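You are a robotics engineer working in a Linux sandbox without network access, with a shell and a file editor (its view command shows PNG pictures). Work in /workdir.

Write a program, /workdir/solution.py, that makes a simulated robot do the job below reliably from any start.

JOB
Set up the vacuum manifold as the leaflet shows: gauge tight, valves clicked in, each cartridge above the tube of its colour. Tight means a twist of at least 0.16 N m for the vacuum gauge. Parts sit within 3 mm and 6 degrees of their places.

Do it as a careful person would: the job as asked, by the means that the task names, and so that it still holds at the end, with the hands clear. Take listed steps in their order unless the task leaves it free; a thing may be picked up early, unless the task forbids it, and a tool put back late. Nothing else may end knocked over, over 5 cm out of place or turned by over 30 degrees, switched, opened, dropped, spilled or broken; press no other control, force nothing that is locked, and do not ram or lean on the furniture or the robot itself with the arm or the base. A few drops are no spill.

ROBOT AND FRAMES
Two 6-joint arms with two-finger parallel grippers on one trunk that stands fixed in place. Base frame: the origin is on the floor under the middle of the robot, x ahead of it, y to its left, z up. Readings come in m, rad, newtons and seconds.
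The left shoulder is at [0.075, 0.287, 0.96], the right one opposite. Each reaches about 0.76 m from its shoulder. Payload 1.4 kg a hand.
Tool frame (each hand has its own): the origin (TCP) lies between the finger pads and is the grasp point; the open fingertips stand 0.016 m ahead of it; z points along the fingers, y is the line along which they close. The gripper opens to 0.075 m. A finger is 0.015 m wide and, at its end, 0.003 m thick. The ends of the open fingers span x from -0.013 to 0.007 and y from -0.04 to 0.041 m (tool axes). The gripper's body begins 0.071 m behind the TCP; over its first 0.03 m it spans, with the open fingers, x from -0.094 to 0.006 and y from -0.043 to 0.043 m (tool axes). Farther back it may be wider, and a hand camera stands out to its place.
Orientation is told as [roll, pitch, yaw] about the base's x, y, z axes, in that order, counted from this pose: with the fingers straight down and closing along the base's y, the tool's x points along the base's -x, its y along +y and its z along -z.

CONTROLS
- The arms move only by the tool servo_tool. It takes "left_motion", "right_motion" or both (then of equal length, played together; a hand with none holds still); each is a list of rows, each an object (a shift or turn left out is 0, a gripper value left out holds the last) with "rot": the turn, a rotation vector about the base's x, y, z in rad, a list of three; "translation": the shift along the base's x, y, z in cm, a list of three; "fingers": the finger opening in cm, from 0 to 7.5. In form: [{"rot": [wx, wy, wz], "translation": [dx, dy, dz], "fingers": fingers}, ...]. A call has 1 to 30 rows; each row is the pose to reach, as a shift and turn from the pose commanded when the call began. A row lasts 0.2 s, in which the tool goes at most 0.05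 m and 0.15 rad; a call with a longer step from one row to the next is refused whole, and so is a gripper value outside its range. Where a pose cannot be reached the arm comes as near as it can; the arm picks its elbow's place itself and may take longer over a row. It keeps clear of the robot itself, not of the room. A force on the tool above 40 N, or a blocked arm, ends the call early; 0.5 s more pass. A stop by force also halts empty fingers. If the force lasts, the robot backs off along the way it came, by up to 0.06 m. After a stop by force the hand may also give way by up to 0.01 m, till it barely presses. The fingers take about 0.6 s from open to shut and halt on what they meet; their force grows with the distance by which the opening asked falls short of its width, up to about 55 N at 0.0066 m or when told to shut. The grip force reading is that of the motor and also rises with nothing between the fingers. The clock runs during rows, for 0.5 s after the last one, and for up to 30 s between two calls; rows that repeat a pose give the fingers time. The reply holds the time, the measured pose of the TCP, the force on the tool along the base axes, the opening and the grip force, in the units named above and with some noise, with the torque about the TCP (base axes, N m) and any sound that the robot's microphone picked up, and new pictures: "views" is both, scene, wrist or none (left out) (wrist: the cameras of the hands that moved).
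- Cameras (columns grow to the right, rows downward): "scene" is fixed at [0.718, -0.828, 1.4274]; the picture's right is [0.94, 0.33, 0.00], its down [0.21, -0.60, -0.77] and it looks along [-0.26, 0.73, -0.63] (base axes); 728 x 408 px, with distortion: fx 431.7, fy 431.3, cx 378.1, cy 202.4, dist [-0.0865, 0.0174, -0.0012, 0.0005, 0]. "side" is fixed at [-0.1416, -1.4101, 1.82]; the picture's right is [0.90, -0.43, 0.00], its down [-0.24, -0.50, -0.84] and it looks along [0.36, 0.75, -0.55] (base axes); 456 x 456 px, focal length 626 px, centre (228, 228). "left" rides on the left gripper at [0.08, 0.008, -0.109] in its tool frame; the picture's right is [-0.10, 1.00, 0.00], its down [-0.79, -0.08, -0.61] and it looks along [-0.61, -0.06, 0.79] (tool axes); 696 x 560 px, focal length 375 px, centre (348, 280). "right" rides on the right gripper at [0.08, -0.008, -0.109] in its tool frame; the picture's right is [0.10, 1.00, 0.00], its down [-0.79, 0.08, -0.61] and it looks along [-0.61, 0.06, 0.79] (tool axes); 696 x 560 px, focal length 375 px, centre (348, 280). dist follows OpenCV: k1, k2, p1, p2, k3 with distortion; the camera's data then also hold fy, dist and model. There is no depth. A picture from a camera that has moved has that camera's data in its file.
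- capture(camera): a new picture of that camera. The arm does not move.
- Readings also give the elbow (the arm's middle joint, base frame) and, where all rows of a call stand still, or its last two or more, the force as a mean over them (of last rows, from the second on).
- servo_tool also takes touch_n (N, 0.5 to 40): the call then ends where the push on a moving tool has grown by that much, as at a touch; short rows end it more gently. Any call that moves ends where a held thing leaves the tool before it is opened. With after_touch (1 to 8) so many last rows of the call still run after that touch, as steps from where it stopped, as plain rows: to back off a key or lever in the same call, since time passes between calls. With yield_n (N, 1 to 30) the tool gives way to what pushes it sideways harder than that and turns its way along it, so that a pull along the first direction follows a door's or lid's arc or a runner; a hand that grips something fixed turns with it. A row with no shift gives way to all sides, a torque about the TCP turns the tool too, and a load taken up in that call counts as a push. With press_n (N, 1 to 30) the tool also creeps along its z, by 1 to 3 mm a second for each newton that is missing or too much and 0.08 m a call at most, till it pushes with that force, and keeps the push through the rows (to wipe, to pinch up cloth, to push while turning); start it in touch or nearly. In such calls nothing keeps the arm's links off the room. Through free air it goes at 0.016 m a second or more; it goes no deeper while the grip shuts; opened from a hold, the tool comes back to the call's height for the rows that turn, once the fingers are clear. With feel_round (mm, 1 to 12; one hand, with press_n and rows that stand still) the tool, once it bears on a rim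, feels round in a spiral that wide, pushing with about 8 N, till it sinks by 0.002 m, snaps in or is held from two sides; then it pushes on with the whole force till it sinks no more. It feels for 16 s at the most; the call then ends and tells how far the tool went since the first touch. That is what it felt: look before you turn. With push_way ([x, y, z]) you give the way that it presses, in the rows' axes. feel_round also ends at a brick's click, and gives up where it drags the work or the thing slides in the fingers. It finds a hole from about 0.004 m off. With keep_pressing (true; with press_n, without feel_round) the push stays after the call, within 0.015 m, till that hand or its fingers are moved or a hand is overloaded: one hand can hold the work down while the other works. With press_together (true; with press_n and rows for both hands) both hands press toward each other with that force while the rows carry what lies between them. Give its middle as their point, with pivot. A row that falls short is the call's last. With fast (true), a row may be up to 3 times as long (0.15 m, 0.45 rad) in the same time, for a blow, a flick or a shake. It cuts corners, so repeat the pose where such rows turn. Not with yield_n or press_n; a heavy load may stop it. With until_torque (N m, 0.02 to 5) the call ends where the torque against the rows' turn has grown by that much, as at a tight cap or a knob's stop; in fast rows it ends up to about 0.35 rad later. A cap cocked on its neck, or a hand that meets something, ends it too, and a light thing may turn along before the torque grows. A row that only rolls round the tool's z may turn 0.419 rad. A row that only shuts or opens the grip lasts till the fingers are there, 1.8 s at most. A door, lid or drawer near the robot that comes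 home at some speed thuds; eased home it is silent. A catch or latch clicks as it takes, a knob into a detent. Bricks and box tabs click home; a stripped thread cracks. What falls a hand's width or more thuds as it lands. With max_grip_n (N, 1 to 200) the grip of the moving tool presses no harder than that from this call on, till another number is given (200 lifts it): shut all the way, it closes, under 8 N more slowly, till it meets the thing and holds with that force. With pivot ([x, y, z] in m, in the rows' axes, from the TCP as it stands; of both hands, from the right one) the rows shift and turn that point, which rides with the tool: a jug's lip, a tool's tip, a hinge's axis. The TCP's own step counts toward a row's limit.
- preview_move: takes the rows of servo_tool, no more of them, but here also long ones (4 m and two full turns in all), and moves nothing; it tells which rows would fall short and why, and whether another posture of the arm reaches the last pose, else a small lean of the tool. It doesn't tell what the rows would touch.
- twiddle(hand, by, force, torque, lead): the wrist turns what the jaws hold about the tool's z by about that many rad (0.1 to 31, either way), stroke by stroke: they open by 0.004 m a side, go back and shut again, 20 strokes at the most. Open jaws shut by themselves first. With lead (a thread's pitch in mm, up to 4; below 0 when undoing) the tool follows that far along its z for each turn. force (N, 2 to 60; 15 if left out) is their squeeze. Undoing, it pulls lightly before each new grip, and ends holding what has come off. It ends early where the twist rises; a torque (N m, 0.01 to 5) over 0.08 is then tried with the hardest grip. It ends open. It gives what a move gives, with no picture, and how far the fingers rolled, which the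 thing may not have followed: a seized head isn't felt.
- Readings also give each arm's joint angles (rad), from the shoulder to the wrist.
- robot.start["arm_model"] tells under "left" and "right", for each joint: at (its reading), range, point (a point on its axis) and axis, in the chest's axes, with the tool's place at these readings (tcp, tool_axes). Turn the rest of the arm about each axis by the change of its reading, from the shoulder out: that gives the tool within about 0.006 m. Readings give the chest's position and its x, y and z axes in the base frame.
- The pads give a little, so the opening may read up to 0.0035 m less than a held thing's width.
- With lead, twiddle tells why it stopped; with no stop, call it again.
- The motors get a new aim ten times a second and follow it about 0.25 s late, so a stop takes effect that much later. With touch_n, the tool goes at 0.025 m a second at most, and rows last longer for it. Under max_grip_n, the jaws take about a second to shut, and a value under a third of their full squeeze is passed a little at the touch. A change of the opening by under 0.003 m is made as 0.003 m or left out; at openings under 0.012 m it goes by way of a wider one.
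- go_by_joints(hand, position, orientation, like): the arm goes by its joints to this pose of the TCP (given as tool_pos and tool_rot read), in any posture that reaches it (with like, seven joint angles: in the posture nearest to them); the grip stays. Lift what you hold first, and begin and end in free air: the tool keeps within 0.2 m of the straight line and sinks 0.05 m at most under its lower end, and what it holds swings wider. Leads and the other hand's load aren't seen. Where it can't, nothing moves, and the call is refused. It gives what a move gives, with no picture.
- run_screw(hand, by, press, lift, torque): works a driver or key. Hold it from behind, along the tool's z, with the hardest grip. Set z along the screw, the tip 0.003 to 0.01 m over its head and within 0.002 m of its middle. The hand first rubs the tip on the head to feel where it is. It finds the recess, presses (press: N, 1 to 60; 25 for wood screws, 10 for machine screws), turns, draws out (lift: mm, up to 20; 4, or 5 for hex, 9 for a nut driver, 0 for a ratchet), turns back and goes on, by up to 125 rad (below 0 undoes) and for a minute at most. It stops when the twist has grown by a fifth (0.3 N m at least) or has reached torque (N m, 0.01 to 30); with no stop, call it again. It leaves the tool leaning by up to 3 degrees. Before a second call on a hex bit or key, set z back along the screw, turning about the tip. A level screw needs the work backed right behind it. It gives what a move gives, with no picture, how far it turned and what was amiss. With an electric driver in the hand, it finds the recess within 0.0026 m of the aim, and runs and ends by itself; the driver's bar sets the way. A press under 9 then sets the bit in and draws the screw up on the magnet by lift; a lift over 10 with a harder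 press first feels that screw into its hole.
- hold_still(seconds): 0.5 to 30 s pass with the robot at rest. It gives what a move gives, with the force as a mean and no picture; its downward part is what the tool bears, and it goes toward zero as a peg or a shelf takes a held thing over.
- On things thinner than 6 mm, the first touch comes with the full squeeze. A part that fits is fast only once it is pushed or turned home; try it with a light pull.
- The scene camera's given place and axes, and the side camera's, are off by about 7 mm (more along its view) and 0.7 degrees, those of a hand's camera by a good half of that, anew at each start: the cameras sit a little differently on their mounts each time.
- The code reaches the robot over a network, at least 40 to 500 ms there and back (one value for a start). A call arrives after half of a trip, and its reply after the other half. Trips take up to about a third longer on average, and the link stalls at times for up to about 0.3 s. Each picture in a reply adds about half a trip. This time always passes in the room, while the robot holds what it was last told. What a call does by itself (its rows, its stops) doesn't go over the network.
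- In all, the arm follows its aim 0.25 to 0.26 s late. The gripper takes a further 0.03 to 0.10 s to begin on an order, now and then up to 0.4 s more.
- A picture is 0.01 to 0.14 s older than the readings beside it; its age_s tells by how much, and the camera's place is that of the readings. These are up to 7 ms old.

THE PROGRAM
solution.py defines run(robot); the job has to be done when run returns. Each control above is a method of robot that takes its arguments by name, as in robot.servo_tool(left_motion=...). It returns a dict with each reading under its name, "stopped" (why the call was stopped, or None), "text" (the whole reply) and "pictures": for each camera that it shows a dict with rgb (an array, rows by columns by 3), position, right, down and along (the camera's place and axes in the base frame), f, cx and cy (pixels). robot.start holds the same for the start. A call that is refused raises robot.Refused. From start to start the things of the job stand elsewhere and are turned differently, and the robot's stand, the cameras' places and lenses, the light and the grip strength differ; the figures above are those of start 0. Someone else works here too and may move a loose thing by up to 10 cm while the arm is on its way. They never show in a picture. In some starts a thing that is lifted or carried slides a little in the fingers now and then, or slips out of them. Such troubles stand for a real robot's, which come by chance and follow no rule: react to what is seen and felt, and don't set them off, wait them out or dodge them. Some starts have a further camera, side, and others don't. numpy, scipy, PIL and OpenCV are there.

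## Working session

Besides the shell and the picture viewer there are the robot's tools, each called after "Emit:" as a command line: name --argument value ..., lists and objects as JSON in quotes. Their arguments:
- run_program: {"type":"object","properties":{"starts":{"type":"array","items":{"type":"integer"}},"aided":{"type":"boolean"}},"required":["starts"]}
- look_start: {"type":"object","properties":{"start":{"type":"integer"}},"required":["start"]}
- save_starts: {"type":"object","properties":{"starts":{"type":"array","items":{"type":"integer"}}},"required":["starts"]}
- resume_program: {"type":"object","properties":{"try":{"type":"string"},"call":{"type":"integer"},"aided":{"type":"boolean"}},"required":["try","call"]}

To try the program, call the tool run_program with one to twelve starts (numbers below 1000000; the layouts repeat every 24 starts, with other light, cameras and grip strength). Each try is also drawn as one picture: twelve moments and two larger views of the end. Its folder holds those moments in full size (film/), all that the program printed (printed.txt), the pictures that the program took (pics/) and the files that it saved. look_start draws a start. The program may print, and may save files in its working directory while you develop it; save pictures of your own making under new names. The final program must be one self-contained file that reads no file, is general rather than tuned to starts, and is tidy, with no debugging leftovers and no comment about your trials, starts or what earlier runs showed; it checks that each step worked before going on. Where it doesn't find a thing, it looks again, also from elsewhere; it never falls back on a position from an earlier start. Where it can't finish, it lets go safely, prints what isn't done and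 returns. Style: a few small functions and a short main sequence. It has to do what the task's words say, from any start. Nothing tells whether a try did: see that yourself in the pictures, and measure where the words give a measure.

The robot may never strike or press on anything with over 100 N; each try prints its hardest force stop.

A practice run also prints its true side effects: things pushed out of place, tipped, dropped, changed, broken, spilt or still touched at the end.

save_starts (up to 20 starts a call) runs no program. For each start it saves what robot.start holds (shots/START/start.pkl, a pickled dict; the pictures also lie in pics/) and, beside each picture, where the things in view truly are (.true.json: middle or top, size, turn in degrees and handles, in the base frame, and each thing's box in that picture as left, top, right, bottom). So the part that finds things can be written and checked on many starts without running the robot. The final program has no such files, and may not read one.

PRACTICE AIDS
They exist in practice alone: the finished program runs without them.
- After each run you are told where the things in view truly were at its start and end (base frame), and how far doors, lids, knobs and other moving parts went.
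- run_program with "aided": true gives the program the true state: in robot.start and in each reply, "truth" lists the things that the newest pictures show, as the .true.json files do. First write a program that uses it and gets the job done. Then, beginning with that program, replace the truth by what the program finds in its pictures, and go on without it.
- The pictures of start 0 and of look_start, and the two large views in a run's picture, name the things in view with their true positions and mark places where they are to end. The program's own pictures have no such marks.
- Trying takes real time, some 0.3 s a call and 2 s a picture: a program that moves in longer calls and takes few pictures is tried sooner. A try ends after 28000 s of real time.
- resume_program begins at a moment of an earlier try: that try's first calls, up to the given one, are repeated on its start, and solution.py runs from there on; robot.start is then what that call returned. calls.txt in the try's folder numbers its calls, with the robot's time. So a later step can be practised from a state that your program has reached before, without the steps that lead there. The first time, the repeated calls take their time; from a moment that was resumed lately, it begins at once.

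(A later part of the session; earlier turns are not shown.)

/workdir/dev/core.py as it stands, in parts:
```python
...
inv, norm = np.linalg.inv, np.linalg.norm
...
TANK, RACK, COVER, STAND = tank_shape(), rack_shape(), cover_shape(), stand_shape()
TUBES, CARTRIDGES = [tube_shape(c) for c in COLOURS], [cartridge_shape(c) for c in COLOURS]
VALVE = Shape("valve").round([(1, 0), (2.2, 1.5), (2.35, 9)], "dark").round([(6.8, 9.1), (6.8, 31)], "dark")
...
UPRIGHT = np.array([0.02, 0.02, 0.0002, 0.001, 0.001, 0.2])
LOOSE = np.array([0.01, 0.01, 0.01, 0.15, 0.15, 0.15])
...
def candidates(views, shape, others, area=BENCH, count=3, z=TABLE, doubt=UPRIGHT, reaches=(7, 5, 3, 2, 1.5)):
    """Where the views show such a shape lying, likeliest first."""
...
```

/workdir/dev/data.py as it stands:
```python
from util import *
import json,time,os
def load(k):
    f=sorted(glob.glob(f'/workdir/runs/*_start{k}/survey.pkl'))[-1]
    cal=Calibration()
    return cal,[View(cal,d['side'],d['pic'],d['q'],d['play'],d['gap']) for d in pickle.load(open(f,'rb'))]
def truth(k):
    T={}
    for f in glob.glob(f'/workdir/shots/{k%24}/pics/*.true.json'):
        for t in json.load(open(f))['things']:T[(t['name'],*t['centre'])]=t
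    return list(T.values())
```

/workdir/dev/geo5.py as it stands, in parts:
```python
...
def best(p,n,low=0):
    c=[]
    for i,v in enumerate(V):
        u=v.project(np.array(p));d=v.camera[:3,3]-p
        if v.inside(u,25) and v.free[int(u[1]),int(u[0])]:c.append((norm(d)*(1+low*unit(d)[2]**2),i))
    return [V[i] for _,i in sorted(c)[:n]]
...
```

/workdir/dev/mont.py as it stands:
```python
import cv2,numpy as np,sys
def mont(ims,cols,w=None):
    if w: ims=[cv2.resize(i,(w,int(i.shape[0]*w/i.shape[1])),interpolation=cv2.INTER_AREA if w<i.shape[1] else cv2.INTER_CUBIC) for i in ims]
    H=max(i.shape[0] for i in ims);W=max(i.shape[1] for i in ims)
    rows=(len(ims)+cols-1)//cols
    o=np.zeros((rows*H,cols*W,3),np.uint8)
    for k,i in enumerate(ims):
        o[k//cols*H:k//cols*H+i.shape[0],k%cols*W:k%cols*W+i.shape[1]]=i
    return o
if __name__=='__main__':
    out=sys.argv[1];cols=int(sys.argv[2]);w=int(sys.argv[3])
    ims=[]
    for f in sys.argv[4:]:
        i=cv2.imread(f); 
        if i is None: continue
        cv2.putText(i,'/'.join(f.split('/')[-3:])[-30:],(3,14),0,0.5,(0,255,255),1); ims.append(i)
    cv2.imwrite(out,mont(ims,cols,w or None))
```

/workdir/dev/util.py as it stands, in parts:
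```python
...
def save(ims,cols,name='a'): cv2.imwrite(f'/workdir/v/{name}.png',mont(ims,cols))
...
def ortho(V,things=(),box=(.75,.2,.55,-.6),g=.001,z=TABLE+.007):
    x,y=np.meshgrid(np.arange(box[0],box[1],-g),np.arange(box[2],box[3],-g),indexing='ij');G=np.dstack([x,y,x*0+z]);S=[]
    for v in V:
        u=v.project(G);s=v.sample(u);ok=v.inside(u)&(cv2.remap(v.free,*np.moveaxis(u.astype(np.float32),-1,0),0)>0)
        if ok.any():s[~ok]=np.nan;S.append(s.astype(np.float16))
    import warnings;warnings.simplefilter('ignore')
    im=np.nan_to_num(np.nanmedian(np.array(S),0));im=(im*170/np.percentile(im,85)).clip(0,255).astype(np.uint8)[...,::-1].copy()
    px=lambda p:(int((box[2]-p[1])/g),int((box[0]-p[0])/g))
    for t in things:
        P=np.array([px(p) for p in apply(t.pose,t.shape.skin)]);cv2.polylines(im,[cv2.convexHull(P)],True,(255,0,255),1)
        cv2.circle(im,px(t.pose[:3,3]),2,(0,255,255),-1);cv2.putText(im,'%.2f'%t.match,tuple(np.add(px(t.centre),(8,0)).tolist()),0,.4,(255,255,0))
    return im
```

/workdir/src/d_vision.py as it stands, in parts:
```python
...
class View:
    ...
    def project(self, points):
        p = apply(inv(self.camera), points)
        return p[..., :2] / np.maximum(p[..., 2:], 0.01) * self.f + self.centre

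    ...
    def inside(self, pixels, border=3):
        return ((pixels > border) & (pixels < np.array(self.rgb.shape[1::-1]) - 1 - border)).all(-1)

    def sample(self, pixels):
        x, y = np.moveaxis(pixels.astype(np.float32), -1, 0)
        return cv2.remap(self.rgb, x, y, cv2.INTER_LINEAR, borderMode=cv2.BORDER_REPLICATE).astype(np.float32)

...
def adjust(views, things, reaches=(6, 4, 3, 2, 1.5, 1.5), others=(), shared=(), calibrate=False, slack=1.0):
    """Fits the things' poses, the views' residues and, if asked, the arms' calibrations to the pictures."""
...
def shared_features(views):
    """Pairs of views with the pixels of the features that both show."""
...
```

View /workdir/v/a7.png

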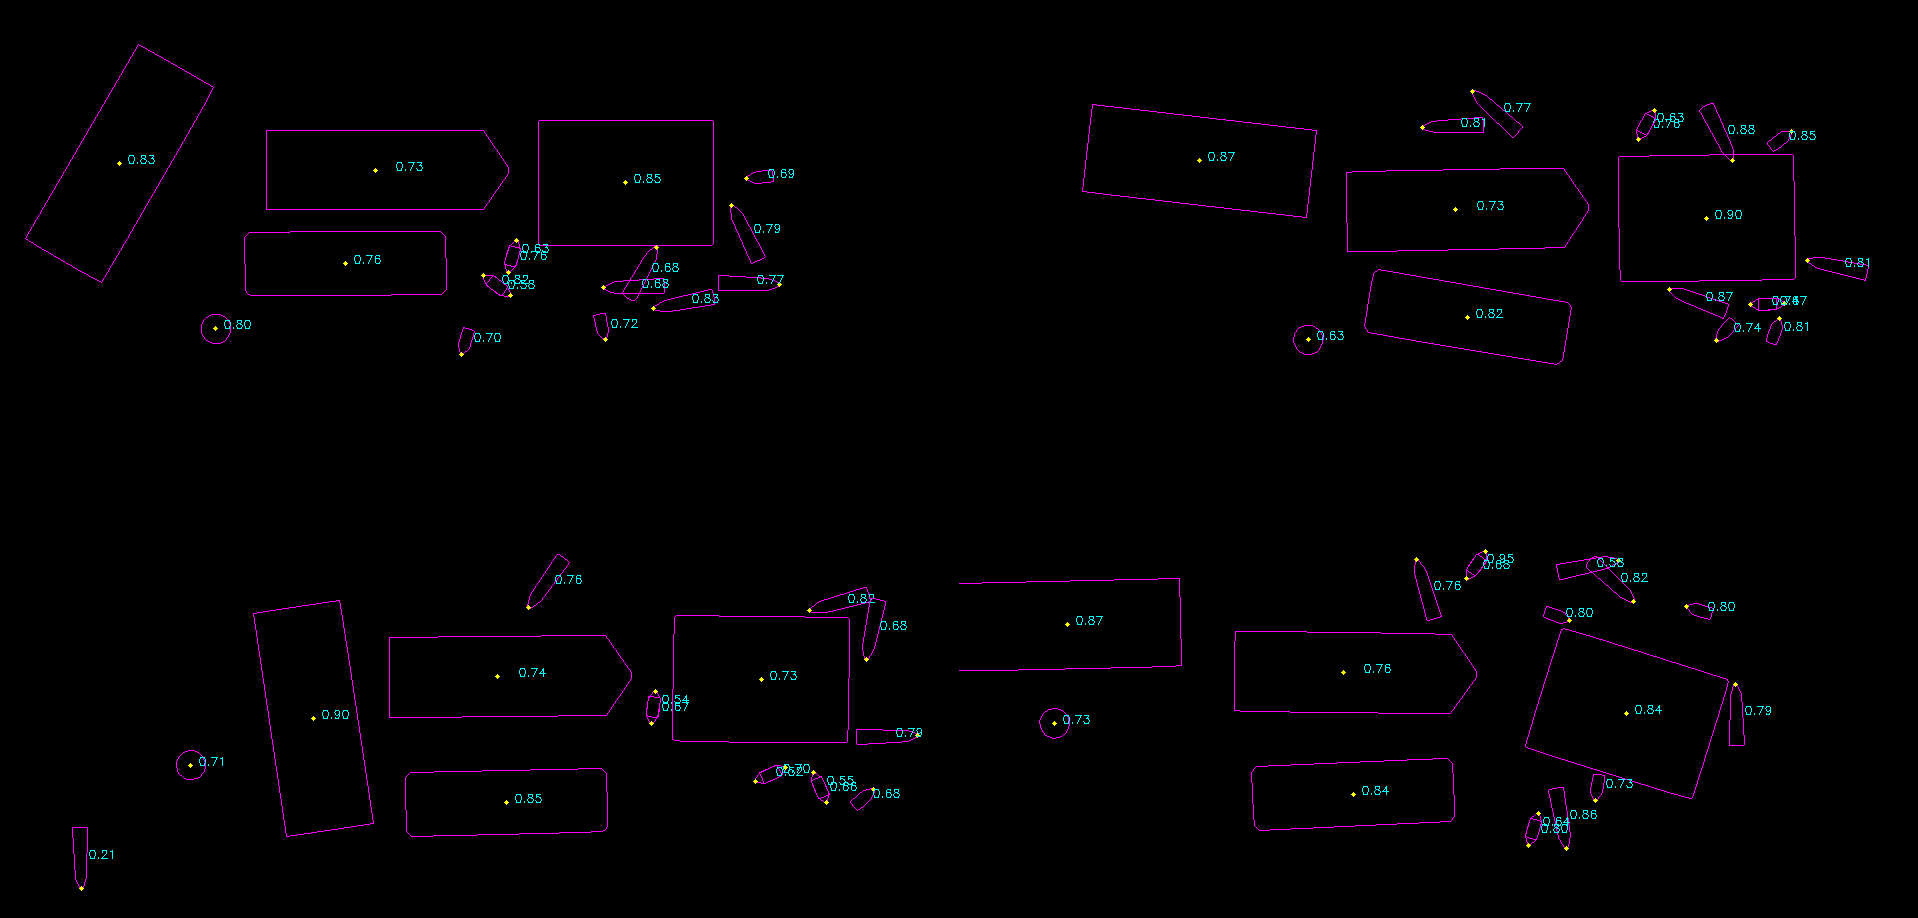

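Emit:
run_program --starts '[4,5,6,8,9,10,12,13]' --aided true

```text
start 4: the program ran to its end; ended at 62 s after 13 calls; force stops 0; side effects: none; picture: runs/011_start4/film.png
truly, at the start (base frame, m): collection rack middle [0.355, 0.193, 0.786], turned 98.0 degrees; manifold cover middle [0.497, 0.42, 0.765], turned 171.0 degrees; collection tube middle [0.495, -0.24, 0.783], turned -90.0 degrees; sorbent cartridge middle [0.586, 0.142, 0.748], turned 149.0 degrees; collection tube middle [0.495, -0.12, 0.783], turned -90.0 degrees; sorbent cartridge middle [0.35, -0.11, 0.748], turned -88.0 degrees; collection tube middle [0.495, -0.28, 0.783], turned -90.0 degrees; sorbent cartridge middle [0.342, -0.226, 0.748], turned -52.0 degrees; collection tube middle [0.495, -0.16, 0.783], turned -90.0 degrees; sorbent cartridge middle [0.614, -0.213, 0.748], turned -101.0 degrees; collection tube middle [0.495, -0.2, 0.783], turned -90.0 degrees; sorbent cartridge middle [0.386, -0.178, 0.748], turned -176.0 degrees; vacuum gauge middle [0.563, 0.279, 0.755], turned 29.0 degrees; flow valve middle [0.506, -0.335, 0.747], turned -32.0 degrees; flow valve middle [0.344, -0.147, 0.747], turned 24.0 degrees; flow valve middle [0.557, -0.341, 0.747], turned 69.0 degrees
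truly, at the end (base frame, m): collection rack middle [0.355, 0.193, 0.786], turned 98.0 degrees; manifold cover middle [0.497, 0.42, 0.765], turned 171.0 degrees; collection tube middle [0.495, -0.24, 0.783], turned -90.0 degrees; sorbent cartridge middle [0.586, 0.142, 0.748], turned 149.0 degrees; collection tube middle [0.495, -0.12, 0.783], turned -90.0 degrees; sorbent cartridge middle [0.35, -0.11, 0.748], turned -88.0 degrees; collection tube middle [0.495, -0.28, 0.783], turned -90.0 degrees; sorbent cartridge middle [0.342, -0.226, 0.748], turned -52.0 degrees; collection tube middle [0.495, -0.16, 0.783], turned -90.0 degrees; sorbent cartridge middle [0.614, -0.213, 0.748], turned -101.0 degrees; collection tube middle [0.495, -0.2, 0.783], turned -90.0 degrees; sorbent cartridge middle [0.386, -0.178, 0.748], turned -176.0 degrees; vacuum gauge middle [0.563, 0.279, 0.755], turned 29.0 degrees; flow valve middle [0.506, -0.335, 0.747], turned -32.0 degrees; flow valve middle [0.344, -0.147, 0.747], turned 24.0 degrees; flow valve middle [0.557, -0.341, 0.747], turned 69.0 degrees
None
2 vm MemTotal:        4080368 kB

start 5: the program ran to its end; ended at 54 s after 13 calls; force stops 0; side effects: none; picture: runs/011_start5/film.png
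truly, at the start (base frame, m): collection rack middle [0.424, 0.077, 0.786], turned -84.0 degrees; manifold cover middle [0.588, 0.303, 0.765], turned -75.0 degrees; collection tube middle [0.545, -0.34, 0.783], turned -90.0 degrees; sorbent cartridge middle [0.362, -0.043, 0.748], turned -20.0 degrees; collection tube middle [0.545, -0.22, 0.783], turned -90.0 degrees; sorbent cartridge middle [0.454, -0.217, 0.748], turned -16.0 degrees; collection tube middle [0.545, -0.38, 0.783], turned -90.0 degrees; sorbent cartridge middle [0.584, -0.422, 0.748], turned 102.0 degrees; collection tube middle [0.545, -0.26, 0.783], turned -90.0 degrees; sorbent cartridge middle [0.641, 0.086, 0.748], turned -170.0 degrees; collection tube middle [0.545, -0.3, 0.783], turned -90.0 degrees; sorbent cartridge middle [0.545, -0.469, 0.748], turned 112.0 degrees; vacuum gauge middle [0.462, 0.271, 0.755], turned -162.0 degrees; flow valve middle [0.696, -0.118, 0.747], turned 72.0 degrees; flow valve middle [0.641, -0.26, 0.747], turned 144.0 degrees; flow valve middle [0.41, -0.315, 0.747], turned 152.0 degrees
truly, at the end (base frame, m): collection rack middle [0.424, 0.077, 0.786], turned -84.0 degrees; manifold cover middle [0.588, 0.303, 0.765], turned -75.0 degrees; collection tube middle [0.545, -0.34, 0.783], turned -90.0 degrees; sorbent cartridge middle [0.362, -0.043, 0.748], turned -20.0 degrees; collection tube middle [0.545, -0.22, 0.783], turned -90.0 degrees; sorbent cartridge middle [0.454, -0.217, 0.748], turned -16.0 degrees; collection tube middle [0.545, -0.38, 0.783], turned -90.0 degrees; sorbent cartridge middle [0.584, -0.422, 0.748], turned 102.0 degrees; collection tube middle [0.545, -0.26, 0.783], turned -90.0 degrees; sorbent cartridge middle [0.641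, 0.086, 0.748], turned -170.0 degrees; collection tube middle [0.545, -0.3, 0.783], turned -90.0 degrees; sorbent cartridge middle [0.545, -0.469, 0.748], turned 112.0 degrees; vacuum gauge middle [0.462, 0.271, 0.755], turned -162.0 degrees; flow valve middle [0.696, -0.118, 0.747], turned 72.0 degrees; flow valve middle [0.641, -0.26, 0.747], turned 144.0 degrees; flow valve middle [0.41, -0.315, 0.747], turned 152.0 degrees
None
2 vm MemTotal:        4080368 kB

start 6: the program ran to its end; ended at 52 s after 13 calls; force stops 0; side effects: none; picture: runs/011_start6/film.png
truly, at the start (base frame, m): collection rack middle [0.394, 0.174, 0.786], turned -85.0 degrees; manifold cover middle [0.566, 0.463, 0.765], turned -109.0 degrees; collection tube middle [0.516, -0.192, 0.783], turned -92.0 degrees; sorbent cartridge middle [0.638, -0.036, 0.748], turned -173.0 degrees; collection tube middle [0.52, -0.072, 0.783], turned -92.0 degrees; sorbent cartridge middle [0.497, -0.318, 0.748], turned -30.0 degrees; collection tube middle [0.515, -0.232, 0.783], turned -92.0 degrees; sorbent cartridge middle [0.348, -0.064, 0.748], turned -42.0 degrees; collection tube middle [0.519, -0.112, 0.783], turned -92.0 degrees; sorbent cartridge middle [0.304, 0.06, 0.747], turned -45.0 degrees; collection tube middle [0.517, -0.152, 0.783], turned -92.0 degrees; sorbent cartridge middle [0.403, -0.09, 0.748], turned 0.0 degrees; vacuum gauge middle [0.36, 0.415, 0.755], turned 56.0 degrees; flow valve middle [0.66, -0.083, 0.747], turned 174.0 degrees; flow valve middle [0.302, 0.123, 0.747], turned -15.0 degrees; flow valve middle [0.61, -0.084, 0.747], turned -68.0 degrees
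truly, at the end (base frame, m): collection rack middle [0.394, 0.174, 0.786], turned -85.0 degrees; manifold cover middle [0.566, 0.463, 0.765], turned -109.0 degrees; collection tube middle [0.516, -0.192, 0.783], turned -92.0 degrees; sorbent cartridge middle [0.638, -0.036, 0.748], turned -173.0 degrees; collection tube middle [0.52, -0.072, 0.783], turned -92.0 degrees; sorbent cartridge middle [0.497, -0.318, 0.748], turned -30.0 degrees; collection tube middle [0.515, -0.232, 0.783], turned -92.0 degrees; sorbent cartridge middle [0.348, -0.064, 0.748], turned -42.0 degrees; collection tube middle [0.519, -0.112, 0.783], turned -92.0 degrees; sorbent cartridge middle [0.304, 0.06, 0.747], turned -45.0 degrees; collection tube middle [0.517, -0.152, 0.783], turned -92.0 degrees; sorbent cartridge middle [0.403, -0.09, 0.748], turned 0.0 degrees; vacuum gauge middle [0.36, 0.415, 0.755], turned 56.0 degrees; flow valve middle [0.66, -0.083, 0.747], turned 174.0 degrees; flow valve middle [0.302, 0.123, 0.747], turned -15.0 degrees; flow valve middle [0.61, -0.084, 0.747], turned -68.0 degrees
None
2 vm MemTotal:        4080368 kB

start 8: the program ran to its end; ended at 51 s after 13 calls; force stops 0; side effects: none; picture: runs/011_start8/film.png
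truly, at the start (base frame, m): collection rack middle [0.361, 0.065, 0.786], turned -89.0 degrees; manifold cover middle [0.422, 0.364, 0.765], turned -62.0 degrees; collection tube middle [0.495, -0.29, 0.783], turned -90.0 degrees; sorbent cartridge middle [0.594, 0.084, 0.748], turned 127.0 degrees; collection tube middle [0.495, -0.17, 0.783], turned -90.0 degrees; sorbent cartridge middle [0.423, -0.12, 0.748], turned 108.0 degrees; collection tube middle [0.495, -0.33, 0.783], turned -90.0 degrees; sorbent cartridge middle [0.598, -0.181, 0.748], turned 37.0 degrees; collection tube middle [0.495, -0.21, 0.783], turned -90.0 degrees; sorbent cartridge middle [0.369, -0.328, 0.748], turned -135.0 degrees; collection tube middle [0.495, -0.25, 0.783], turned -90.0 degrees; sorbent cartridge middle [0.584, -0.05, 0.748], turned -175.0 degrees; vacuum gauge middle [0.623, 0.152, 0.755], turned 38.0 degrees; flow valve middle [0.523, -0.411, 0.747], turned 172.0 degrees; flow valve middle [0.346, -0.281, 0.747], turned 7.0 degrees; flow valve middle [0.619, -0.121, 0.747], turned 59.0 degrees
truly, at the end (base frame, m): collection rack middle [0.361, 0.065, 0.786], turned -89.0 degrees; manifold cover middle [0.422, 0.364, 0.765], turned -62.0 degrees; collection tube middle [0.495, -0.29, 0.783], turned -90.0 degrees; sorbent cartridge middle [0.594, 0.084, 0.748], turned 127.0 degrees; collection tube middle [0.495, -0.17, 0.783], turned -90.0 degrees; sorbent cartridge middle [0.423, -0.12, 0.748], turned 108.0 degrees; collection tube middle [0.495, -0.33, 0.783], turned -90.0 degrees; sorbent cartridge middle [0.598, -0.181, 0.748], turned 37.0 degrees; collection tube middle [0.495, -0.21, 0.783], turned -90.0 degrees; sorbent cartridge middle [0.369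, -0.328, 0.748], turned -135.0 degrees; collection tube middle [0.495, -0.25, 0.783], turned -90.0 degrees; sorbent cartridge middle [0.584, -0.05, 0.748], turned -175.0 degrees; vacuum gauge middle [0.623, 0.152, 0.755], turned 38.0 degrees; flow valve middle [0.523, -0.411, 0.747], turned 172.0 degrees; flow valve middle [0.346, -0.281, 0.747], turned 7.0 degrees; flow valve middle [0.619, -0.121, 0.747], turned 59.0 degrees
None
2 vm MemTotal:        4080368 kB

start 9: the program ran to its end; ended at 51 s after 13 calls; force stops 0; side effects: none; picture: runs/011_start9/film.png
truly, at the start (base frame, m): collection rack middle [0.341, 0.036, 0.786], turned -89.0 degrees; manifold cover middle [0.476, 0.345, 0.765], turned -173.0 degrees; collection tube middle [0.445, -0.34, 0.783], turned -90.0 degrees; sorbent cartridge middle [0.297, -0.189, 0.748], turned -42.0 degrees; collection tube middle [0.445, -0.22, 0.783], turned -90.0 degrees; sorbent cartridge middle [0.303, -0.273, 0.748], turned -26.0 degrees; collection tube middle [0.445, -0.38, 0.783], turned -90.0 degrees; sorbent cartridge middle [0.362, -0.174, 0.748], turned 126.0 degrees; collection tube middle [0.445, -0.26, 0.783], turned -90.0 degrees; sorbent cartridge middle [0.431, -0.458, 0.748], turned 124.0 degrees; collection tube middle [0.445, -0.3, 0.783], turned -90.0 degrees; sorbent cartridge middle [0.571, -0.218, 0.748], turned -29.0 degrees; vacuum gauge middle [0.549, 0.22, 0.755], turned 179.0 degrees; flow valve middle [0.554, -0.177, 0.747], turned 95.0 degrees; flow valve middle [0.388, -0.443, 0.747], turned 26.0 degrees; flow valve middle [0.358, -0.353, 0.747], turned 74.0 degrees
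truly, at the end (base frame, m): collection rack middle [0.341, 0.036, 0.786], turned -89.0 degrees; manifold cover middle [0.476, 0.345, 0.765], turned -173.0 degrees; collection tube middle [0.445, -0.34, 0.783], turned -90.0 degrees; sorbent cartridge middle [0.297, -0.189, 0.748], turned -42.0 degrees; collection tube middle [0.445, -0.22, 0.783], turned -90.0 degrees; sorbent cartridge middle [0.303, -0.273, 0.748], turned -26.0 degrees; collection tube middle [0.445, -0.38, 0.783], turned -90.0 degrees; sorbent cartridge middle [0.362, -0.174, 0.748], turned 126.0 degrees; collection tube middle [0.445, -0.26, 0.783], turned -90.0 degrees; sorbent cartridge middle [0.431, -0.458, 0.748], turned 124.0 degrees; collection tube middle [0.445, -0.3, 0.783], turned -90.0 degrees; sorbent cartridge middle [0.571, -0.218, 0.748], turned -29.0 degrees; vacuum gauge middle [0.549, 0.22, 0.755], turned 179.0 degrees; flow valve middle [0.554, -0.177, 0.747], turned 95.0 degrees; flow valve middle [0.388, -0.443, 0.747], turned 26.0 degrees; flow valve middle [0.358, -0.353, 0.747], turned 74.0 degrees
None
2 vm MemTotal:        4080368 kB

start 10: the program ran to its end; ended at 55 s after 13 calls; force stops 0; side effects: none; picture: runs/011_start10/film.png
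truly, at the start (base frame, m): collection rack middle [0.381, 0.114, 0.786], turned -96.0 degrees; manifold cover middle [0.537, 0.405, 0.765], turned -93.0 degrees; collection tube middle [0.495, -0.24, 0.783], turned -90.0 degrees; sorbent cartridge middle [0.61, -0.104, 0.748], turned -25.0 degrees; collection tube middle [0.495, -0.12, 0.783], turned -90.0 degrees; sorbent cartridge middle [0.366, -0.142, 0.748], turned -41.0 degrees; collection tube middle [0.495, -0.28, 0.783], turned -90.0 degrees; sorbent cartridge middle [0.632, -0.178, 0.748], turned 13.0 degrees; collection tube middle [0.495, -0.16, 0.783], turned -90.0 degrees; sorbent cartridge middle [0.404, -0.049, 0.748], turned -45.0 degrees; collection tube middle [0.495, -0.2, 0.783], turned -90.0 degrees; sorbent cartridge middle [0.404, -0.356, 0.748], turned 0.0 degrees; vacuum gauge middle [0.397, 0.381, 0.755], turned -71.0 degrees; flow valve middle [0.496, -0.331, 0.747], turned 158.0 degrees; flow valve middle [0.637, 0.086, 0.747], turned -24.0 degrees; flow valve middle [0.593, -0.364, 0.747], turned 9.0 degrees
truly, at the end (base frame, m): collection rack middle [0.381, 0.114, 0.786], turned -96.0 degrees; manifold cover middle [0.537, 0.405, 0.765], turned -93.0 degrees; collection tube middle [0.495, -0.24, 0.783], turned -90.0 degrees; sorbent cartridge middle [0.61, -0.104, 0.748], turned -25.0 degrees; collection tube middle [0.495, -0.12, 0.783], turned -90.0 degrees; sorbent cartridge middle [0.366, -0.142, 0.748], turned -41.0 degrees; collection tube middle [0.495, -0.28, 0.783], turned -90.0 degrees; sorbent cartridge middle [0.632, -0.178, 0.748], turned 13.0 degrees; collection tube middle [0.495, -0.16, 0.783], turned -90.0 degrees; sorbent cartridge middle [0.404,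 -0.049, 0.748], turned -45.0 degrees; collection tube middle [0.495, -0.2, 0.783], turned -90.0 degrees; sorbent cartridge middle [0.404, -0.356, 0.748], turned 0.0 degrees; vacuum gauge middle [0.397, 0.381, 0.755], turned -71.0 degrees; flow valve middle [0.496, -0.331, 0.747], turned 158.0 degrees; flow valve middle [0.637, 0.086, 0.747], turned -24.0 degrees; flow valve middle [0.593, -0.364, 0.747], turned 9.0 degrees
None
2 vm MemTotal:        4080368 kB

start 12: the program ran to its end; ended at 53 s after 13 calls; force stops 0; side effects: none; picture: runs/011_start12/film.png
truly, at the start (base frame, m): collection rack middle [0.365, -0.015, 0.786], turned -88.0 degrees; manifold cover middle [0.58, 0.331, 0.765], turned 167.0 degrees; collection tube middle [0.495, -0.34, 0.783], turned -90.0 degrees; sorbent cartridge middle [0.579, -0.231, 0.748], turned 175.0 degrees; collection tube middle [0.495, -0.22, 0.783], turned -90.0 degrees; sorbent cartridge middle [0.369, -0.369, 0.748], turned -127.0 degrees; collection tube middle [0.495, -0.38, 0.783], turned -90.0 degrees; sorbent cartridge middle [0.649, -0.268, 0.748], turned 72.0 degrees; collection tube middle [0.495, -0.26, 0.783], turned -90.0 degrees; sorbent cartridge middle [0.378, -0.209, 0.748], turned -5.0 degrees; collection tube middle [0.495, -0.3, 0.783], turned -90.0 degrees; sorbent cartridge middle [0.605, -0.037, 0.748], turned -19.0 degrees; vacuum gauge middle [0.473, 0.196, 0.755], turned -73.0 degrees; flow valve middle [0.627, -0.395, 0.747], turned 52.0 degrees; flow valve middle [0.509, -0.427, 0.747], turned 119.0 degrees; flow valve middle [0.474, -0.18, 0.747], turned 148.0 degrees
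truly, at the end (base frame, m): collection rack middle [0.365, -0.015, 0.786], turned -88.0 degrees; manifold cover middle [0.58, 0.331, 0.765], turned 167.0 degrees; collection tube middle [0.495, -0.34, 0.783], turned -90.0 degrees; sorbent cartridge middle [0.579, -0.231, 0.748], turned 175.0 degrees; collection tube middle [0.495, -0.22, 0.783], turned -90.0 degrees; sorbent cartridge middle [0.369, -0.369, 0.748], turned -127.0 degrees; collection tube middle [0.495, -0.38, 0.783], turned -90.0 degrees; sorbent cartridge middle [0.649, -0.268, 0.748], turned 72.0 degrees; collection tube middle [0.495, -0.26, 0.783], turned -90.0 degrees; sorbent cartridge middle [0.378, -0.209, 0.748], turned -5.0 degrees; collection tube middle [0.495, -0.3, 0.783], turned -90.0 degrees; sorbent cartridge middle [0.605, -0.037, 0.748], turned -19.0 degrees; vacuum gauge middle [0.473, 0.196, 0.755], turned -73.0 degrees; flow valve middle [0.627, -0.395, 0.747], turned 52.0 degrees; flow valve middle [0.509, -0.427, 0.747], turned 119.0 degrees; flow valve middle [0.474, -0.18, 0.747], turned 148.0 degrees
None
2 vm MemTotal:        4080368 kB

start 13: the program ran to its end; ended at 52 s after 13 calls; force stops 0; side effects: none; picture: runs/011_start13/film.png
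truly, at the start (base frame, m): collection rack middle [0.327, 0.188, 0.786], turned -80.0 degrees; manifold cover middle [0.506, 0.41, 0.765], turned -110.0 degrees; collection tube middle [0.479, -0.229, 0.783], turned -82.0 degrees; sorbent cartridge middle [0.637, 0.077, 0.748], turned 166.0 degrees; collection tube middle [0.463, -0.111, 0.783], turned -82.0 degrees; sorbent cartridge middle [0.276, -0.163, 0.748], turned 54.0 degrees; collection tube middle [0.485, -0.269, 0.783], turned -82.0 degrees; sorbent cartridge middle [0.616, -0.012, 0.748], turned -142.0 degrees; collection tube middle [0.468, -0.15, 0.783], turned -82.0 degrees; sorbent cartridge middle [0.459, -0.354, 0.748], turned -18.0 degrees; collection tube middle [0.474, -0.19, 0.783], turned -82.0 degrees; sorbent cartridge middle [0.586, -0.17, 0.748], turned -46.0 degrees; vacuum gauge middle [0.355, 0.365, 0.755], turned 32.0 degrees; flow valve middle [0.378, -0.116, 0.747], turned 101.0 degrees; flow valve middle [0.312, -0.326, 0.747], turned -127.0 degrees; flow valve middle [0.59, -0.314, 0.747], turned 68.0 degrees
truly, at the end (base frame, m): collection rack middle [0.327, 0.188, 0.786], turned -80.0 degrees; manifold cover middle [0.506, 0.41, 0.765], turned -110.0 degrees; collection tube middle [0.479, -0.229, 0.783], turned -82.0 degrees; sorbent cartridge middle [0.637, 0.077, 0.748], turned 166.0 degrees; collection tube middle [0.463, -0.111, 0.783], turned -82.0 degrees; sorbent cartridge middle [0.276, -0.163, 0.748], turned 54.0 degrees; collection tube middle [0.485, -0.269, 0.783], turned -82.0 degrees; sorbent cartridge middle [0.616, -0.012, 0.748], turned -142.0 degrees; collection tube middle [0.468, -0.15, 0.783], turned -82.0 degrees; sorbent cartridge middle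 [0.459, -0.354, 0.748], turned -18.0 degrees; collection tube middle [0.474, -0.19, 0.783], turned -82.0 degrees; sorbent cartridge middle [0.586, -0.17, 0.748], turned -46.0 degrees; vacuum gauge middle [0.355, 0.365, 0.755], turned 32.0 degrees; flow valve middle [0.378, -0.116, 0.747], turned 101.0 degrees; flow valve middle [0.312, -0.326, 0.747], turned -127.0 degrees; flow valve middle [0.59, -0.314, 0.747], turned 68.0 degrees
None
2 vm MemTotal:        4080368 kB
```

Emit:
run_program --starts '[15,16,17,18,20,21,23]' --aided true

```text
start 15: the program ran to its end; ended at 51 s after 13 calls; force stops 0; side effects: none; picture: runs/012_start15/film.png
truly, at the start (base frame, m): collection rack middle [0.343, 0.138, 0.786], turned -86.0 degrees; manifold cover middle [0.522, 0.43, 0.765], turned 23.0 degrees; collection tube middle [0.445, -0.24, 0.783], turned -90.0 degrees; sorbent cartridge middle [0.531, 0.066, 0.748], turned -162.0 degrees; collection tube middle [0.445, -0.12, 0.783], turned -90.0 degrees; sorbent cartridge middle [0.507, -0.312, 0.748], turned 89.0 degrees; collection tube middle [0.445, -0.28, 0.783], turned -90.0 degrees; sorbent cartridge middle [0.605, 0.009, 0.748], turned -56.0 degrees; collection tube middle [0.445, -0.16, 0.783], turned -90.0 degrees; sorbent cartridge middle [0.343, -0.247, 0.748], turned 9.0 degrees; collection tube middle [0.445, -0.2, 0.783], turned -90.0 degrees; sorbent cartridge middle [0.537, -0.095, 0.748], turned 177.0 degrees; vacuum gauge middle [0.337, 0.451, 0.755], turned 118.0 degrees; flow valve middle [0.583, -0.223, 0.747], turned 138.0 degrees; flow valve middle [0.3, -0.058, 0.747], turned 3.0 degrees; flow valve middle [0.418, -0.37, 0.747], turned 45.0 degrees
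truly, at the end (base frame, m): collection rack middle [0.343, 0.138, 0.786], turned -86.0 degrees; manifold cover middle [0.522, 0.43, 0.765], turned 23.0 degrees; collection tube middle [0.445, -0.24, 0.783], turned -90.0 degrees; sorbent cartridge middle [0.531, 0.066, 0.748], turned -162.0 degrees; collection tube middle [0.445, -0.12, 0.783], turned -90.0 degrees; sorbent cartridge middle [0.507, -0.312, 0.748], turned 89.0 degrees; collection tube middle [0.445, -0.28, 0.783], turned -90.0 degrees; sorbent cartridge middle [0.605, 0.009, 0.748], turned -56.0 degrees; collection tube middle [0.445, -0.16, 0.783], turned -90.0 degrees; sorbent cartridge middle [0.343, -0.247, 0.748], turned 9.0 degrees; collection tube middle [0.445, -0.2, 0.783], turned -90.0 degrees; sorbent cartridge middle [0.537, -0.095, 0.748], turned 177.0 degrees; vacuum gauge middle [0.337, 0.451, 0.755], turned 118.0 degrees; flow valve middle [0.583, -0.223, 0.747], turned 138.0 degrees; flow valve middle [0.3, -0.058, 0.747], turned 3.0 degrees; flow valve middle [0.418, -0.37, 0.747], turned 45.0 degrees
None
2 vm MemTotal:        4080368 kB

start 16: the program ran to its end; ended at 52 s after 13 calls; force stops 0; side effects: none; picture: runs/012_start16/film.png
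truly, at the start (base frame, m): collection rack middle [0.312, 0.008, 0.786], turned 88.0 degrees; manifold cover middle [0.525, 0.255, 0.765], turned 83.0 degrees; collection tube middle [0.445, -0.39, 0.783], turned -90.0 degrees; sorbent cartridge middle [0.318, -0.384, 0.748], turned 4.0 degrees; collection tube middle [0.445, -0.27, 0.783], turned -90.0 degrees; sorbent cartridge middle [0.537, -0.313, 0.748], turned 10.0 degrees; collection tube middle [0.445, -0.43, 0.783], turned -90.0 degrees; sorbent cartridge middle [0.413, -0.493, 0.748], turned -160.0 degrees; collection tube middle [0.445, -0.31, 0.783], turned -90.0 degrees; sorbent cartridge middle [0.319, -0.452, 0.748], turned 82.0 degrees; collection tube middle [0.445, -0.35, 0.783], turned -90.0 degrees; sorbent cartridge middle [0.341, -0.498, 0.748], turned 120.0 degrees; vacuum gauge middle [0.393, 0.169, 0.755], turned 6.0 degrees; flow valve middle [0.553, -0.47, 0.747], turned -78.0 degrees; flow valve middle [0.339, -0.344, 0.747], turned -54.0 degrees; flow valve middle [0.314, -0.279, 0.747], turned 79.0 degrees
truly, at the end (base frame, m): collection rack middle [0.312, 0.008, 0.786], turned 88.0 degrees; manifold cover middle [0.525, 0.255, 0.765], turned 83.0 degrees; collection tube middle [0.445, -0.39, 0.783], turned -90.0 degrees; sorbent cartridge middle [0.318, -0.384, 0.748], turned 4.0 degrees; collection tube middle [0.445, -0.27, 0.783], turned -90.0 degrees; sorbent cartridge middle [0.537, -0.313, 0.748], turned 10.0 degrees; collection tube middle [0.445, -0.43, 0.783], turned -90.0 degrees; sorbent cartridge middle [0.413, -0.493, 0.748], turned -160.0 degrees; collection tube middle [0.445, -0.31, 0.783], turned -90.0 degrees; sorbent cartridge middle [0.319, -0.452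, 0.748], turned 82.0 degrees; collection tube middle [0.445, -0.35, 0.783], turned -90.0 degrees; sorbent cartridge middle [0.341, -0.498, 0.748], turned 120.0 degrees; vacuum gauge middle [0.393, 0.169, 0.755], turned 6.0 degrees; flow valve middle [0.553, -0.47, 0.747], turned -78.0 degrees; flow valve middle [0.339, -0.344, 0.747], turned -54.0 degrees; flow valve middle [0.314, -0.279, 0.747], turned 79.0 degrees
None
2 vm MemTotal:        4080368 kB

start 17: the program ran to its end; ended at 58 s after 13 calls; force stops 0; side effects: none; picture: runs/012_start17/film.png
truly, at the start (base frame, m): collection rack middle [0.378, 0.009, 0.786], turned -78.0 degrees; manifold cover middle [0.429, 0.299, 0.765], turned -116.0 degrees; collection tube middle [0.495, -0.34, 0.783], turned -90.0 degrees; sorbent cartridge middle [0.452, -0.134, 0.748], turned -171.0 degrees; collection tube middle [0.495, -0.22, 0.783], turned -90.0 degrees; sorbent cartridge middle [0.47, -0.453, 0.748], turned 87.0 degrees; collection tube middle [0.495, -0.38, 0.783], turned -90.0 degrees; sorbent cartridge middle [0.383, -0.231, 0.748], turned 173.0 degrees; collection tube middle [0.495, -0.26, 0.783], turned -90.0 degrees; sorbent cartridge middle [0.424, -0.477, 0.748], turned 29.0 degrees; collection tube middle [0.495, -0.3, 0.783], turned -90.0 degrees; sorbent cartridge middle [0.362, -0.19, 0.748], turned -76.0 degrees; vacuum gauge middle [0.604, 0.07, 0.755], turned 39.0 degrees; flow valve middle [0.634, -0.173, 0.747], turned -150.0 degrees; flow valve middle [0.582, -0.3, 0.747], turned -107.0 degrees; flow valve middle [0.645, -0.363, 0.747], turned 27.0 degrees
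truly, at the end (base frame, m): collection rack middle [0.378, 0.009, 0.786], turned -78.0 degrees; manifold cover middle [0.429, 0.299, 0.765], turned -116.0 degrees; collection tube middle [0.495, -0.34, 0.783], turned -90.0 degrees; sorbent cartridge middle [0.452, -0.134, 0.748], turned -171.0 degrees; collection tube middle [0.495, -0.22, 0.783], turned -90.0 degrees; sorbent cartridge middle [0.47, -0.453, 0.748], turned 87.0 degrees; collection tube middle [0.495, -0.38, 0.783], turned -90.0 degrees; sorbent cartridge middle [0.383, -0.231, 0.748], turned 173.0 degrees; collection tube middle [0.495, -0.26, 0.783], turned -90.0 degrees; sorbent cartridge middle [0.424, -0.477, 0.748], turned 29.0 degrees; collection tube middle [0.495, -0.3, 0.783], turned -90.0 degrees; sorbent cartridge middle [0.362, -0.19, 0.748], turned -76.0 degrees; vacuum gauge middle [0.604, 0.07, 0.755], turned 39.0 degrees; flow valve middle [0.634, -0.173, 0.747], turned -150.0 degrees; flow valve middle [0.582, -0.3, 0.747], turned -107.0 degrees; flow valve middle [0.645, -0.363, 0.747], turned 27.0 degrees
None
2 vm MemTotal:        4080368 kB

start 18: the program ran to its end; ended at 57 s after 13 calls; force stops 0; side effects: none; picture: runs/012_start18/film.png
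truly, at the start (base frame, m): collection rack middle [0.333, 0.11, 0.786], turned 84.0 degrees; manifold cover middle [0.477, 0.41, 0.765], turned 57.0 degrees; collection tube middle [0.445, -0.29, 0.783], turned -90.0 degrees; sorbent cartridge middle [0.59, -0.097, 0.748], turned 88.0 degrees; collection tube middle [0.445, -0.17, 0.783], turned -90.0 degrees; sorbent cartridge middle [0.303, -0.36, 0.748], turned 145.0 degrees; collection tube middle [0.445, -0.33, 0.783], turned -90.0 degrees; sorbent cartridge middle [0.339, -0.21, 0.748], turned -169.0 degrees; collection tube middle [0.445, -0.21, 0.783], turned -90.0 degrees; sorbent cartridge middle [0.535, -0.325, 0.748], turned 178.0 degrees; collection tube middle [0.445, -0.25, 0.783], turned -90.0 degrees; sorbent cartridge middle [0.56, -0.399, 0.748], turned -117.0 degrees; vacuum gauge middle [0.588, 0.165, 0.755], turned 146.0 degrees; flow valve middle [0.383, -0.118, 0.747], turned -99.0 degrees; flow valve middle [0.353, -0.155, 0.747], turned -11.0 degrees; flow valve middle [0.56, -0.138, 0.747], turned -129.0 degrees
truly, at the end (base frame, m): collection rack middle [0.333, 0.11, 0.786], turned 84.0 degrees; manifold cover middle [0.477, 0.41, 0.765], turned 57.0 degrees; collection tube middle [0.445, -0.29, 0.783], turned -90.0 degrees; sorbent cartridge middle [0.59, -0.097, 0.748], turned 88.0 degrees; collection tube middle [0.445, -0.17, 0.783], turned -90.0 degrees; sorbent cartridge middle [0.303, -0.36, 0.748], turned 145.0 degrees; collection tube middle [0.445, -0.33, 0.783], turned -90.0 degrees; sorbent cartridge middle [0.339, -0.21, 0.748], turned -169.0 degrees; collection tube middle [0.445, -0.21, 0.783], turned -90.0 degrees; sorbent cartridge middle [0.535, -0.325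, 0.748], turned 178.0 degrees; collection tube middle [0.445, -0.25, 0.783], turned -90.0 degrees; sorbent cartridge middle [0.56, -0.399, 0.748], turned -117.0 degrees; vacuum gauge middle [0.588, 0.165, 0.755], turned 146.0 degrees; flow valve middle [0.383, -0.118, 0.747], turned -99.0 degrees; flow valve middle [0.353, -0.155, 0.747], turned -11.0 degrees; flow valve middle [0.56, -0.138, 0.747], turned -129.0 degrees
None
2 vm MemTotal:        4080368 kB

start 20: the program ran to its end; ended at 51 s after 13 calls; force stops 0; side effects: none; picture: runs/012_start20/film.png
truly, at the start (base frame, m): collection rack middle [0.377, 0.041, 0.786], turned 82.0 degrees; manifold cover middle [0.703, 0.329, 0.765], turned -156.0 degrees; collection tube middle [0.502, -0.357, 0.783], turned -91.0 degrees; sorbent cartridge middle [0.491, -0.477, 0.748], turned 103.0 degrees; collection tube middle [0.504, -0.237, 0.783], turned -91.0 degrees; sorbent cartridge middle [0.407, -0.458, 0.748], turned -42.0 degrees; collection tube middle [0.501, -0.397, 0.783], turned -91.0 degrees; sorbent cartridge middle [0.638, -0.034, 0.748], turned -176.0 degrees; collection tube middle [0.503, -0.277, 0.783], turned -91.0 degrees; sorbent cartridge middle [0.339, -0.354, 0.748], turned -69.0 degrees; collection tube middle [0.503, -0.317, 0.783], turned -91.0 degrees; sorbent cartridge middle [0.599, -0.119, 0.748], turned -29.0 degrees; vacuum gauge middle [0.633, 0.153, 0.755], turned -110.0 degrees; flow valve middle [0.349, -0.254, 0.747], turned -29.0 degrees; flow valve middle [0.372, -0.204, 0.747], turned -76.0 degrees; flow valve middle [0.567, -0.182, 0.747], turned 177.0 degrees
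truly, at the end (base frame, m): collection rack middle [0.377, 0.041, 0.786], turned 82.0 degrees; manifold cover middle [0.703, 0.329, 0.765], turned -156.0 degrees; collection tube middle [0.502, -0.357, 0.783], turned -91.0 degrees; sorbent cartridge middle [0.491, -0.477, 0.748], turned 103.0 degrees; collection tube middle [0.504, -0.237, 0.783], turned -91.0 degrees; sorbent cartridge middle [0.407, -0.458, 0.748], turned -42.0 degrees; collection tube middle [0.501, -0.397, 0.783], turned -91.0 degrees; sorbent cartridge middle [0.638, -0.034, 0.748], turned -176.0 degrees; collection tube middle [0.503, -0.277, 0.783], turned -91.0 degrees; sorbent cartridge middle [0.339, -0.354, 0.748], turned -69.0 degrees; collection tube middle [0.503, -0.317, 0.783], turned -91.0 degrees; sorbent cartridge middle [0.599, -0.119, 0.748], turned -29.0 degrees; vacuum gauge middle [0.633, 0.153, 0.755], turned -110.0 degrees; flow valve middle [0.349, -0.254, 0.747], turned -29.0 degrees; flow valve middle [0.372, -0.204, 0.747], turned -76.0 degrees; flow valve middle [0.567, -0.182, 0.747], turned 177.0 degrees
None
2 vm MemTotal:        4080368 kB

start 21: the program ran to its end; ended at 56 s after 13 calls; force stops 0; side effects: none; picture: runs/012_start21/film.png
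truly, at the start (base frame, m): collection rack middle [0.425, 0.019, 0.786], turned -84.0 degrees; manifold cover middle [0.631, 0.394, 0.765], turned -151.0 degrees; collection tube middle [0.545, -0.29, 0.783], turned -90.0 degrees; sorbent cartridge middle [0.441, -0.208, 0.748], turned -2.0 degrees; collection tube middle [0.545, -0.17, 0.783], turned -90.0 degrees; sorbent cartridge middle [0.654, -0.197, 0.748], turned 49.0 degrees; collection tube middle [0.545, -0.33, 0.783], turned -90.0 degrees; sorbent cartridge middle [0.649, -0.03, 0.748], turned 66.0 degrees; collection tube middle [0.545, -0.21, 0.783], turned -90.0 degrees; sorbent cartridge middle [0.46, -0.372, 0.748], turned -98.0 degrees; collection tube middle [0.545, -0.25, 0.783], turned -90.0 degrees; sorbent cartridge middle [0.426, -0.29, 0.748], turned 177.0 degrees; vacuum gauge middle [0.523, 0.225, 0.755], turned -70.0 degrees; flow valve middle [0.502, -0.399, 0.747], turned 5.0 degrees; flow valve middle [0.368, -0.165, 0.747], turned 149.0 degrees; flow valve middle [0.406, -0.248, 0.747], turned -123.0 degrees
truly, at the end (base frame, m): collection rack middle [0.425, 0.019, 0.786], turned -84.0 degrees; manifold cover middle [0.631, 0.394, 0.765], turned -151.0 degrees; collection tube middle [0.545, -0.29, 0.783], turned -90.0 degrees; sorbent cartridge middle [0.441, -0.208, 0.748], turned -2.0 degrees; collection tube middle [0.545, -0.17, 0.783], turned -90.0 degrees; sorbent cartridge middle [0.654, -0.197, 0.748], turned 49.0 degrees; collection tube middle [0.545, -0.33, 0.783], turned -90.0 degrees; sorbent cartridge middle [0.649, -0.03, 0.748], turned 66.0 degrees; collection tube middle [0.545, -0.21, 0.783], turned -90.0 degrees; sorbent cartridge middle [0.46,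 -0.372, 0.748], turned -98.0 degrees; collection tube middle [0.545, -0.25, 0.783], turned -90.0 degrees; sorbent cartridge middle [0.426, -0.29, 0.748], turned 177.0 degrees; vacuum gauge middle [0.523, 0.225, 0.755], turned -70.0 degrees; flow valve middle [0.502, -0.399, 0.747], turned 5.0 degrees; flow valve middle [0.368, -0.165, 0.747], turned 149.0 degrees; flow valve middle [0.406, -0.248, 0.747], turned -123.0 degrees
None
2 vm MemTotal:        4080368 kB

start 23: the program ran to its end; ended at 53 s after 13 calls; force stops 0; side effects: none; picture: runs/012_start23/film.png
truly, at the start (base frame, m): collection rack middle [0.389, 0.068, 0.786], turned -90.0 degrees; manifold cover middle [0.531, 0.414, 0.765], turned -98.0 degrees; collection tube middle [0.495, -0.29, 0.783], turned -90.0 degrees; sorbent cartridge middle [0.549, -0.395, 0.748], turned -166.0 degrees; collection tube middle [0.495, -0.17, 0.783], turned -90.0 degrees; sorbent cartridge middle [0.629, -0.366, 0.748], turned 74.0 degrees; collection tube middle [0.495, -0.33, 0.783], turned -90.0 degrees; sorbent cartridge middle [0.349, -0.336, 0.748], turned 163.0 degrees; collection tube middle [0.495, -0.21, 0.783], turned -90.0 degrees; sorbent cartridge middle [0.612, 0.111, 0.748], turned 41.0 degrees; collection tube middle [0.495, -0.25, 0.783], turned -90.0 degrees; sorbent cartridge middle [0.618, -0.05, 0.748], turned -22.0 degrees; vacuum gauge middle [0.375, 0.378, 0.755], turned 149.0 degrees; flow valve middle [0.311, 0.086, 0.747], turned 172.0 degrees; flow valve middle [0.36, -0.163, 0.747], turned -48.0 degrees; flow valve middle [0.386, -0.084, 0.747], turned -99.0 degrees
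truly, at the end (base frame, m): collection rack middle [0.389, 0.068, 0.786], turned -90.0 degrees; manifold cover middle [0.531, 0.414, 0.765], turned -98.0 degrees; collection tube middle [0.495, -0.29, 0.783], turned -90.0 degrees; sorbent cartridge middle [0.549, -0.395, 0.748], turned -166.0 degrees; collection tube middle [0.495, -0.17, 0.783], turned -90.0 degrees; sorbent cartridge middle [0.629, -0.366, 0.748], turned 74.0 degrees; collection tube middle [0.495, -0.33, 0.783], turned -90.0 degrees; sorbent cartridge middle [0.349, -0.336, 0.748], turned 163.0 degrees; collection tube middle [0.495, -0.21, 0.783], turned -90.0 degrees; sorbent cartridge middle [0.612, 0.111, 0.748], turned 41.0 degrees; collection tube middle [0.495, -0.25, 0.783], turned -90.0 degrees; sorbent cartridge middle [0.618, -0.05, 0.748], turned -22.0 degrees; vacuum gauge middle [0.375, 0.378, 0.755], turned 149.0 degrees; flow valve middle [0.311, 0.086, 0.747], turned 172.0 degrees; flow valve middle [0.36, -0.163, 0.747], turned -48.0 degrees; flow valve middle [0.386, -0.084, 0.747], turned -99.0 degrees
None
2 vm MemTotal:        4080368 kB
```

```bash
cd /workdir/dev; sed -i 's/im=np.nan_to_num(np.nanmedian(np.array(S),0));/im=np.nan_to_num(np.nanmedian(np.array(S),0)).astype(np.float32);/' util.py; cat > t3.py <<'E'
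from data import *
import cProfile,pstats
cal,V,sh,B=pickle.load(open(f'/tmp/d0.pkl','rb'))
def f():
    for shape in(STAND,CARTRIDGES[0],VALVE):
        c=candidates(V,shape,B,count=10 if shape is VALVE else 2,doubt=LOOSE if shape in CARTRIDGES else UPRIGHT)
    s=shared_features(V);adjust(V,B,(5,3,2),shared=s,calibrate=True)
cProfile.run('f()','/tmp/p');pstats.Stats('/tmp/p').sort_stats('cumtime').print_stats(26)
E
OMP_NUM_THREADS=1 python3 t3.py | tail -30 | cut -c1-150
cat > t4.py <<'E'
from data import *
ims=[]
for k in (1,4,6,9,13,16,19,21,23):
    cal,V=load(k);best=max(V,key=lambda v:v.inside(u:=v.project(np.array([[.72,y,z] for y in np.arange(-.2,.25,.05) for z in(.78,.85,.92)]))).sum()-norm(v.camera[:3,3]-[.72,0,.85]))
    y,z=np.meshgrid(np.arange(.36,-.3,-.001),np.arange(1.0,.74,-.001));G=np.dstack([.68+(z-.74)*.577,y,z])
    im=best.sample(best.project(G));ims.append((im*200/np.percentile(im,90)).clip(0,255).astype(np.uint8)[...,::-1].copy())
save(ims,3)
E
python3 t4.py
```

```text
   ncalls  tottime  percall  cumtime  percall filename:lineno(function)
        1    0.000    0.000   24.491   24.491 {built-in method builtins.exec}
        1    0.000    0.000   24.491   24.491 <string>:1(<module>)
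        1    0.001    0.001   24.491   24.491 /workdir/dev/t3.py:4(f)
        3    0.003    0.001   13.667    4.556 /workdir/dev/core.py:696(candidates)
       29    0.035    0.001   10.704    0.369 /workdir/dev/core.py:527(adjust)
     1450    0.102    0.000    8.358    0.006 /workdir/dev/core.py:506(edge_equations)
       28    0.001    0.000    7.569    0.270 /workdir/dev/core.py:684(fitted)
        1    0.435    0.435    7.352    7.352 /workdir/dev/core.py:586(shared_features)
     1450    0.347    0.000    6.304    0.004 /workdir/dev/core.py:464(visible_edges)
        3    0.243    0.081    6.022    2.007 /workdir/dev/core.py:640(proposals)
      444    4.521    0.010    4.521    0.010 {filter2D}
      116    3.535    0.030    3.535    0.030 {findEssentialMat}
    26411    0.319    0.000    3.266    0.000 /workdir/dev/core.py:209(edges)
       26    2.824    0.109    2.824    0.109 {method 'detectAndCompute' of 'cv2.Feature2D' objects}
    15641    0.495    0.000    1.730    0.000 /workdir/dev/core.py:235(outline)
     1450    0.481    0.000    1.685    0.001 /workdir/dev/core.py:485(edge_offsets)
     7438    0.324    0.000    1.355    0.000 /workdir/dev/core.py:452(hides)
        3    0.267    0.089    1.199    0.400 /workdir/dev/core.py:612(slopes)
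2744/2588    0.034    0.000    1.027    0.000 /workdir/dev/core.py:539(motion)
     2184    0.036    0.000    0.667    0.000 {built-in method builtins.sum}
     8736    0.129    0.000    0.631    0.000 /workdir/dev/core.py:493(<genexpr>)
```

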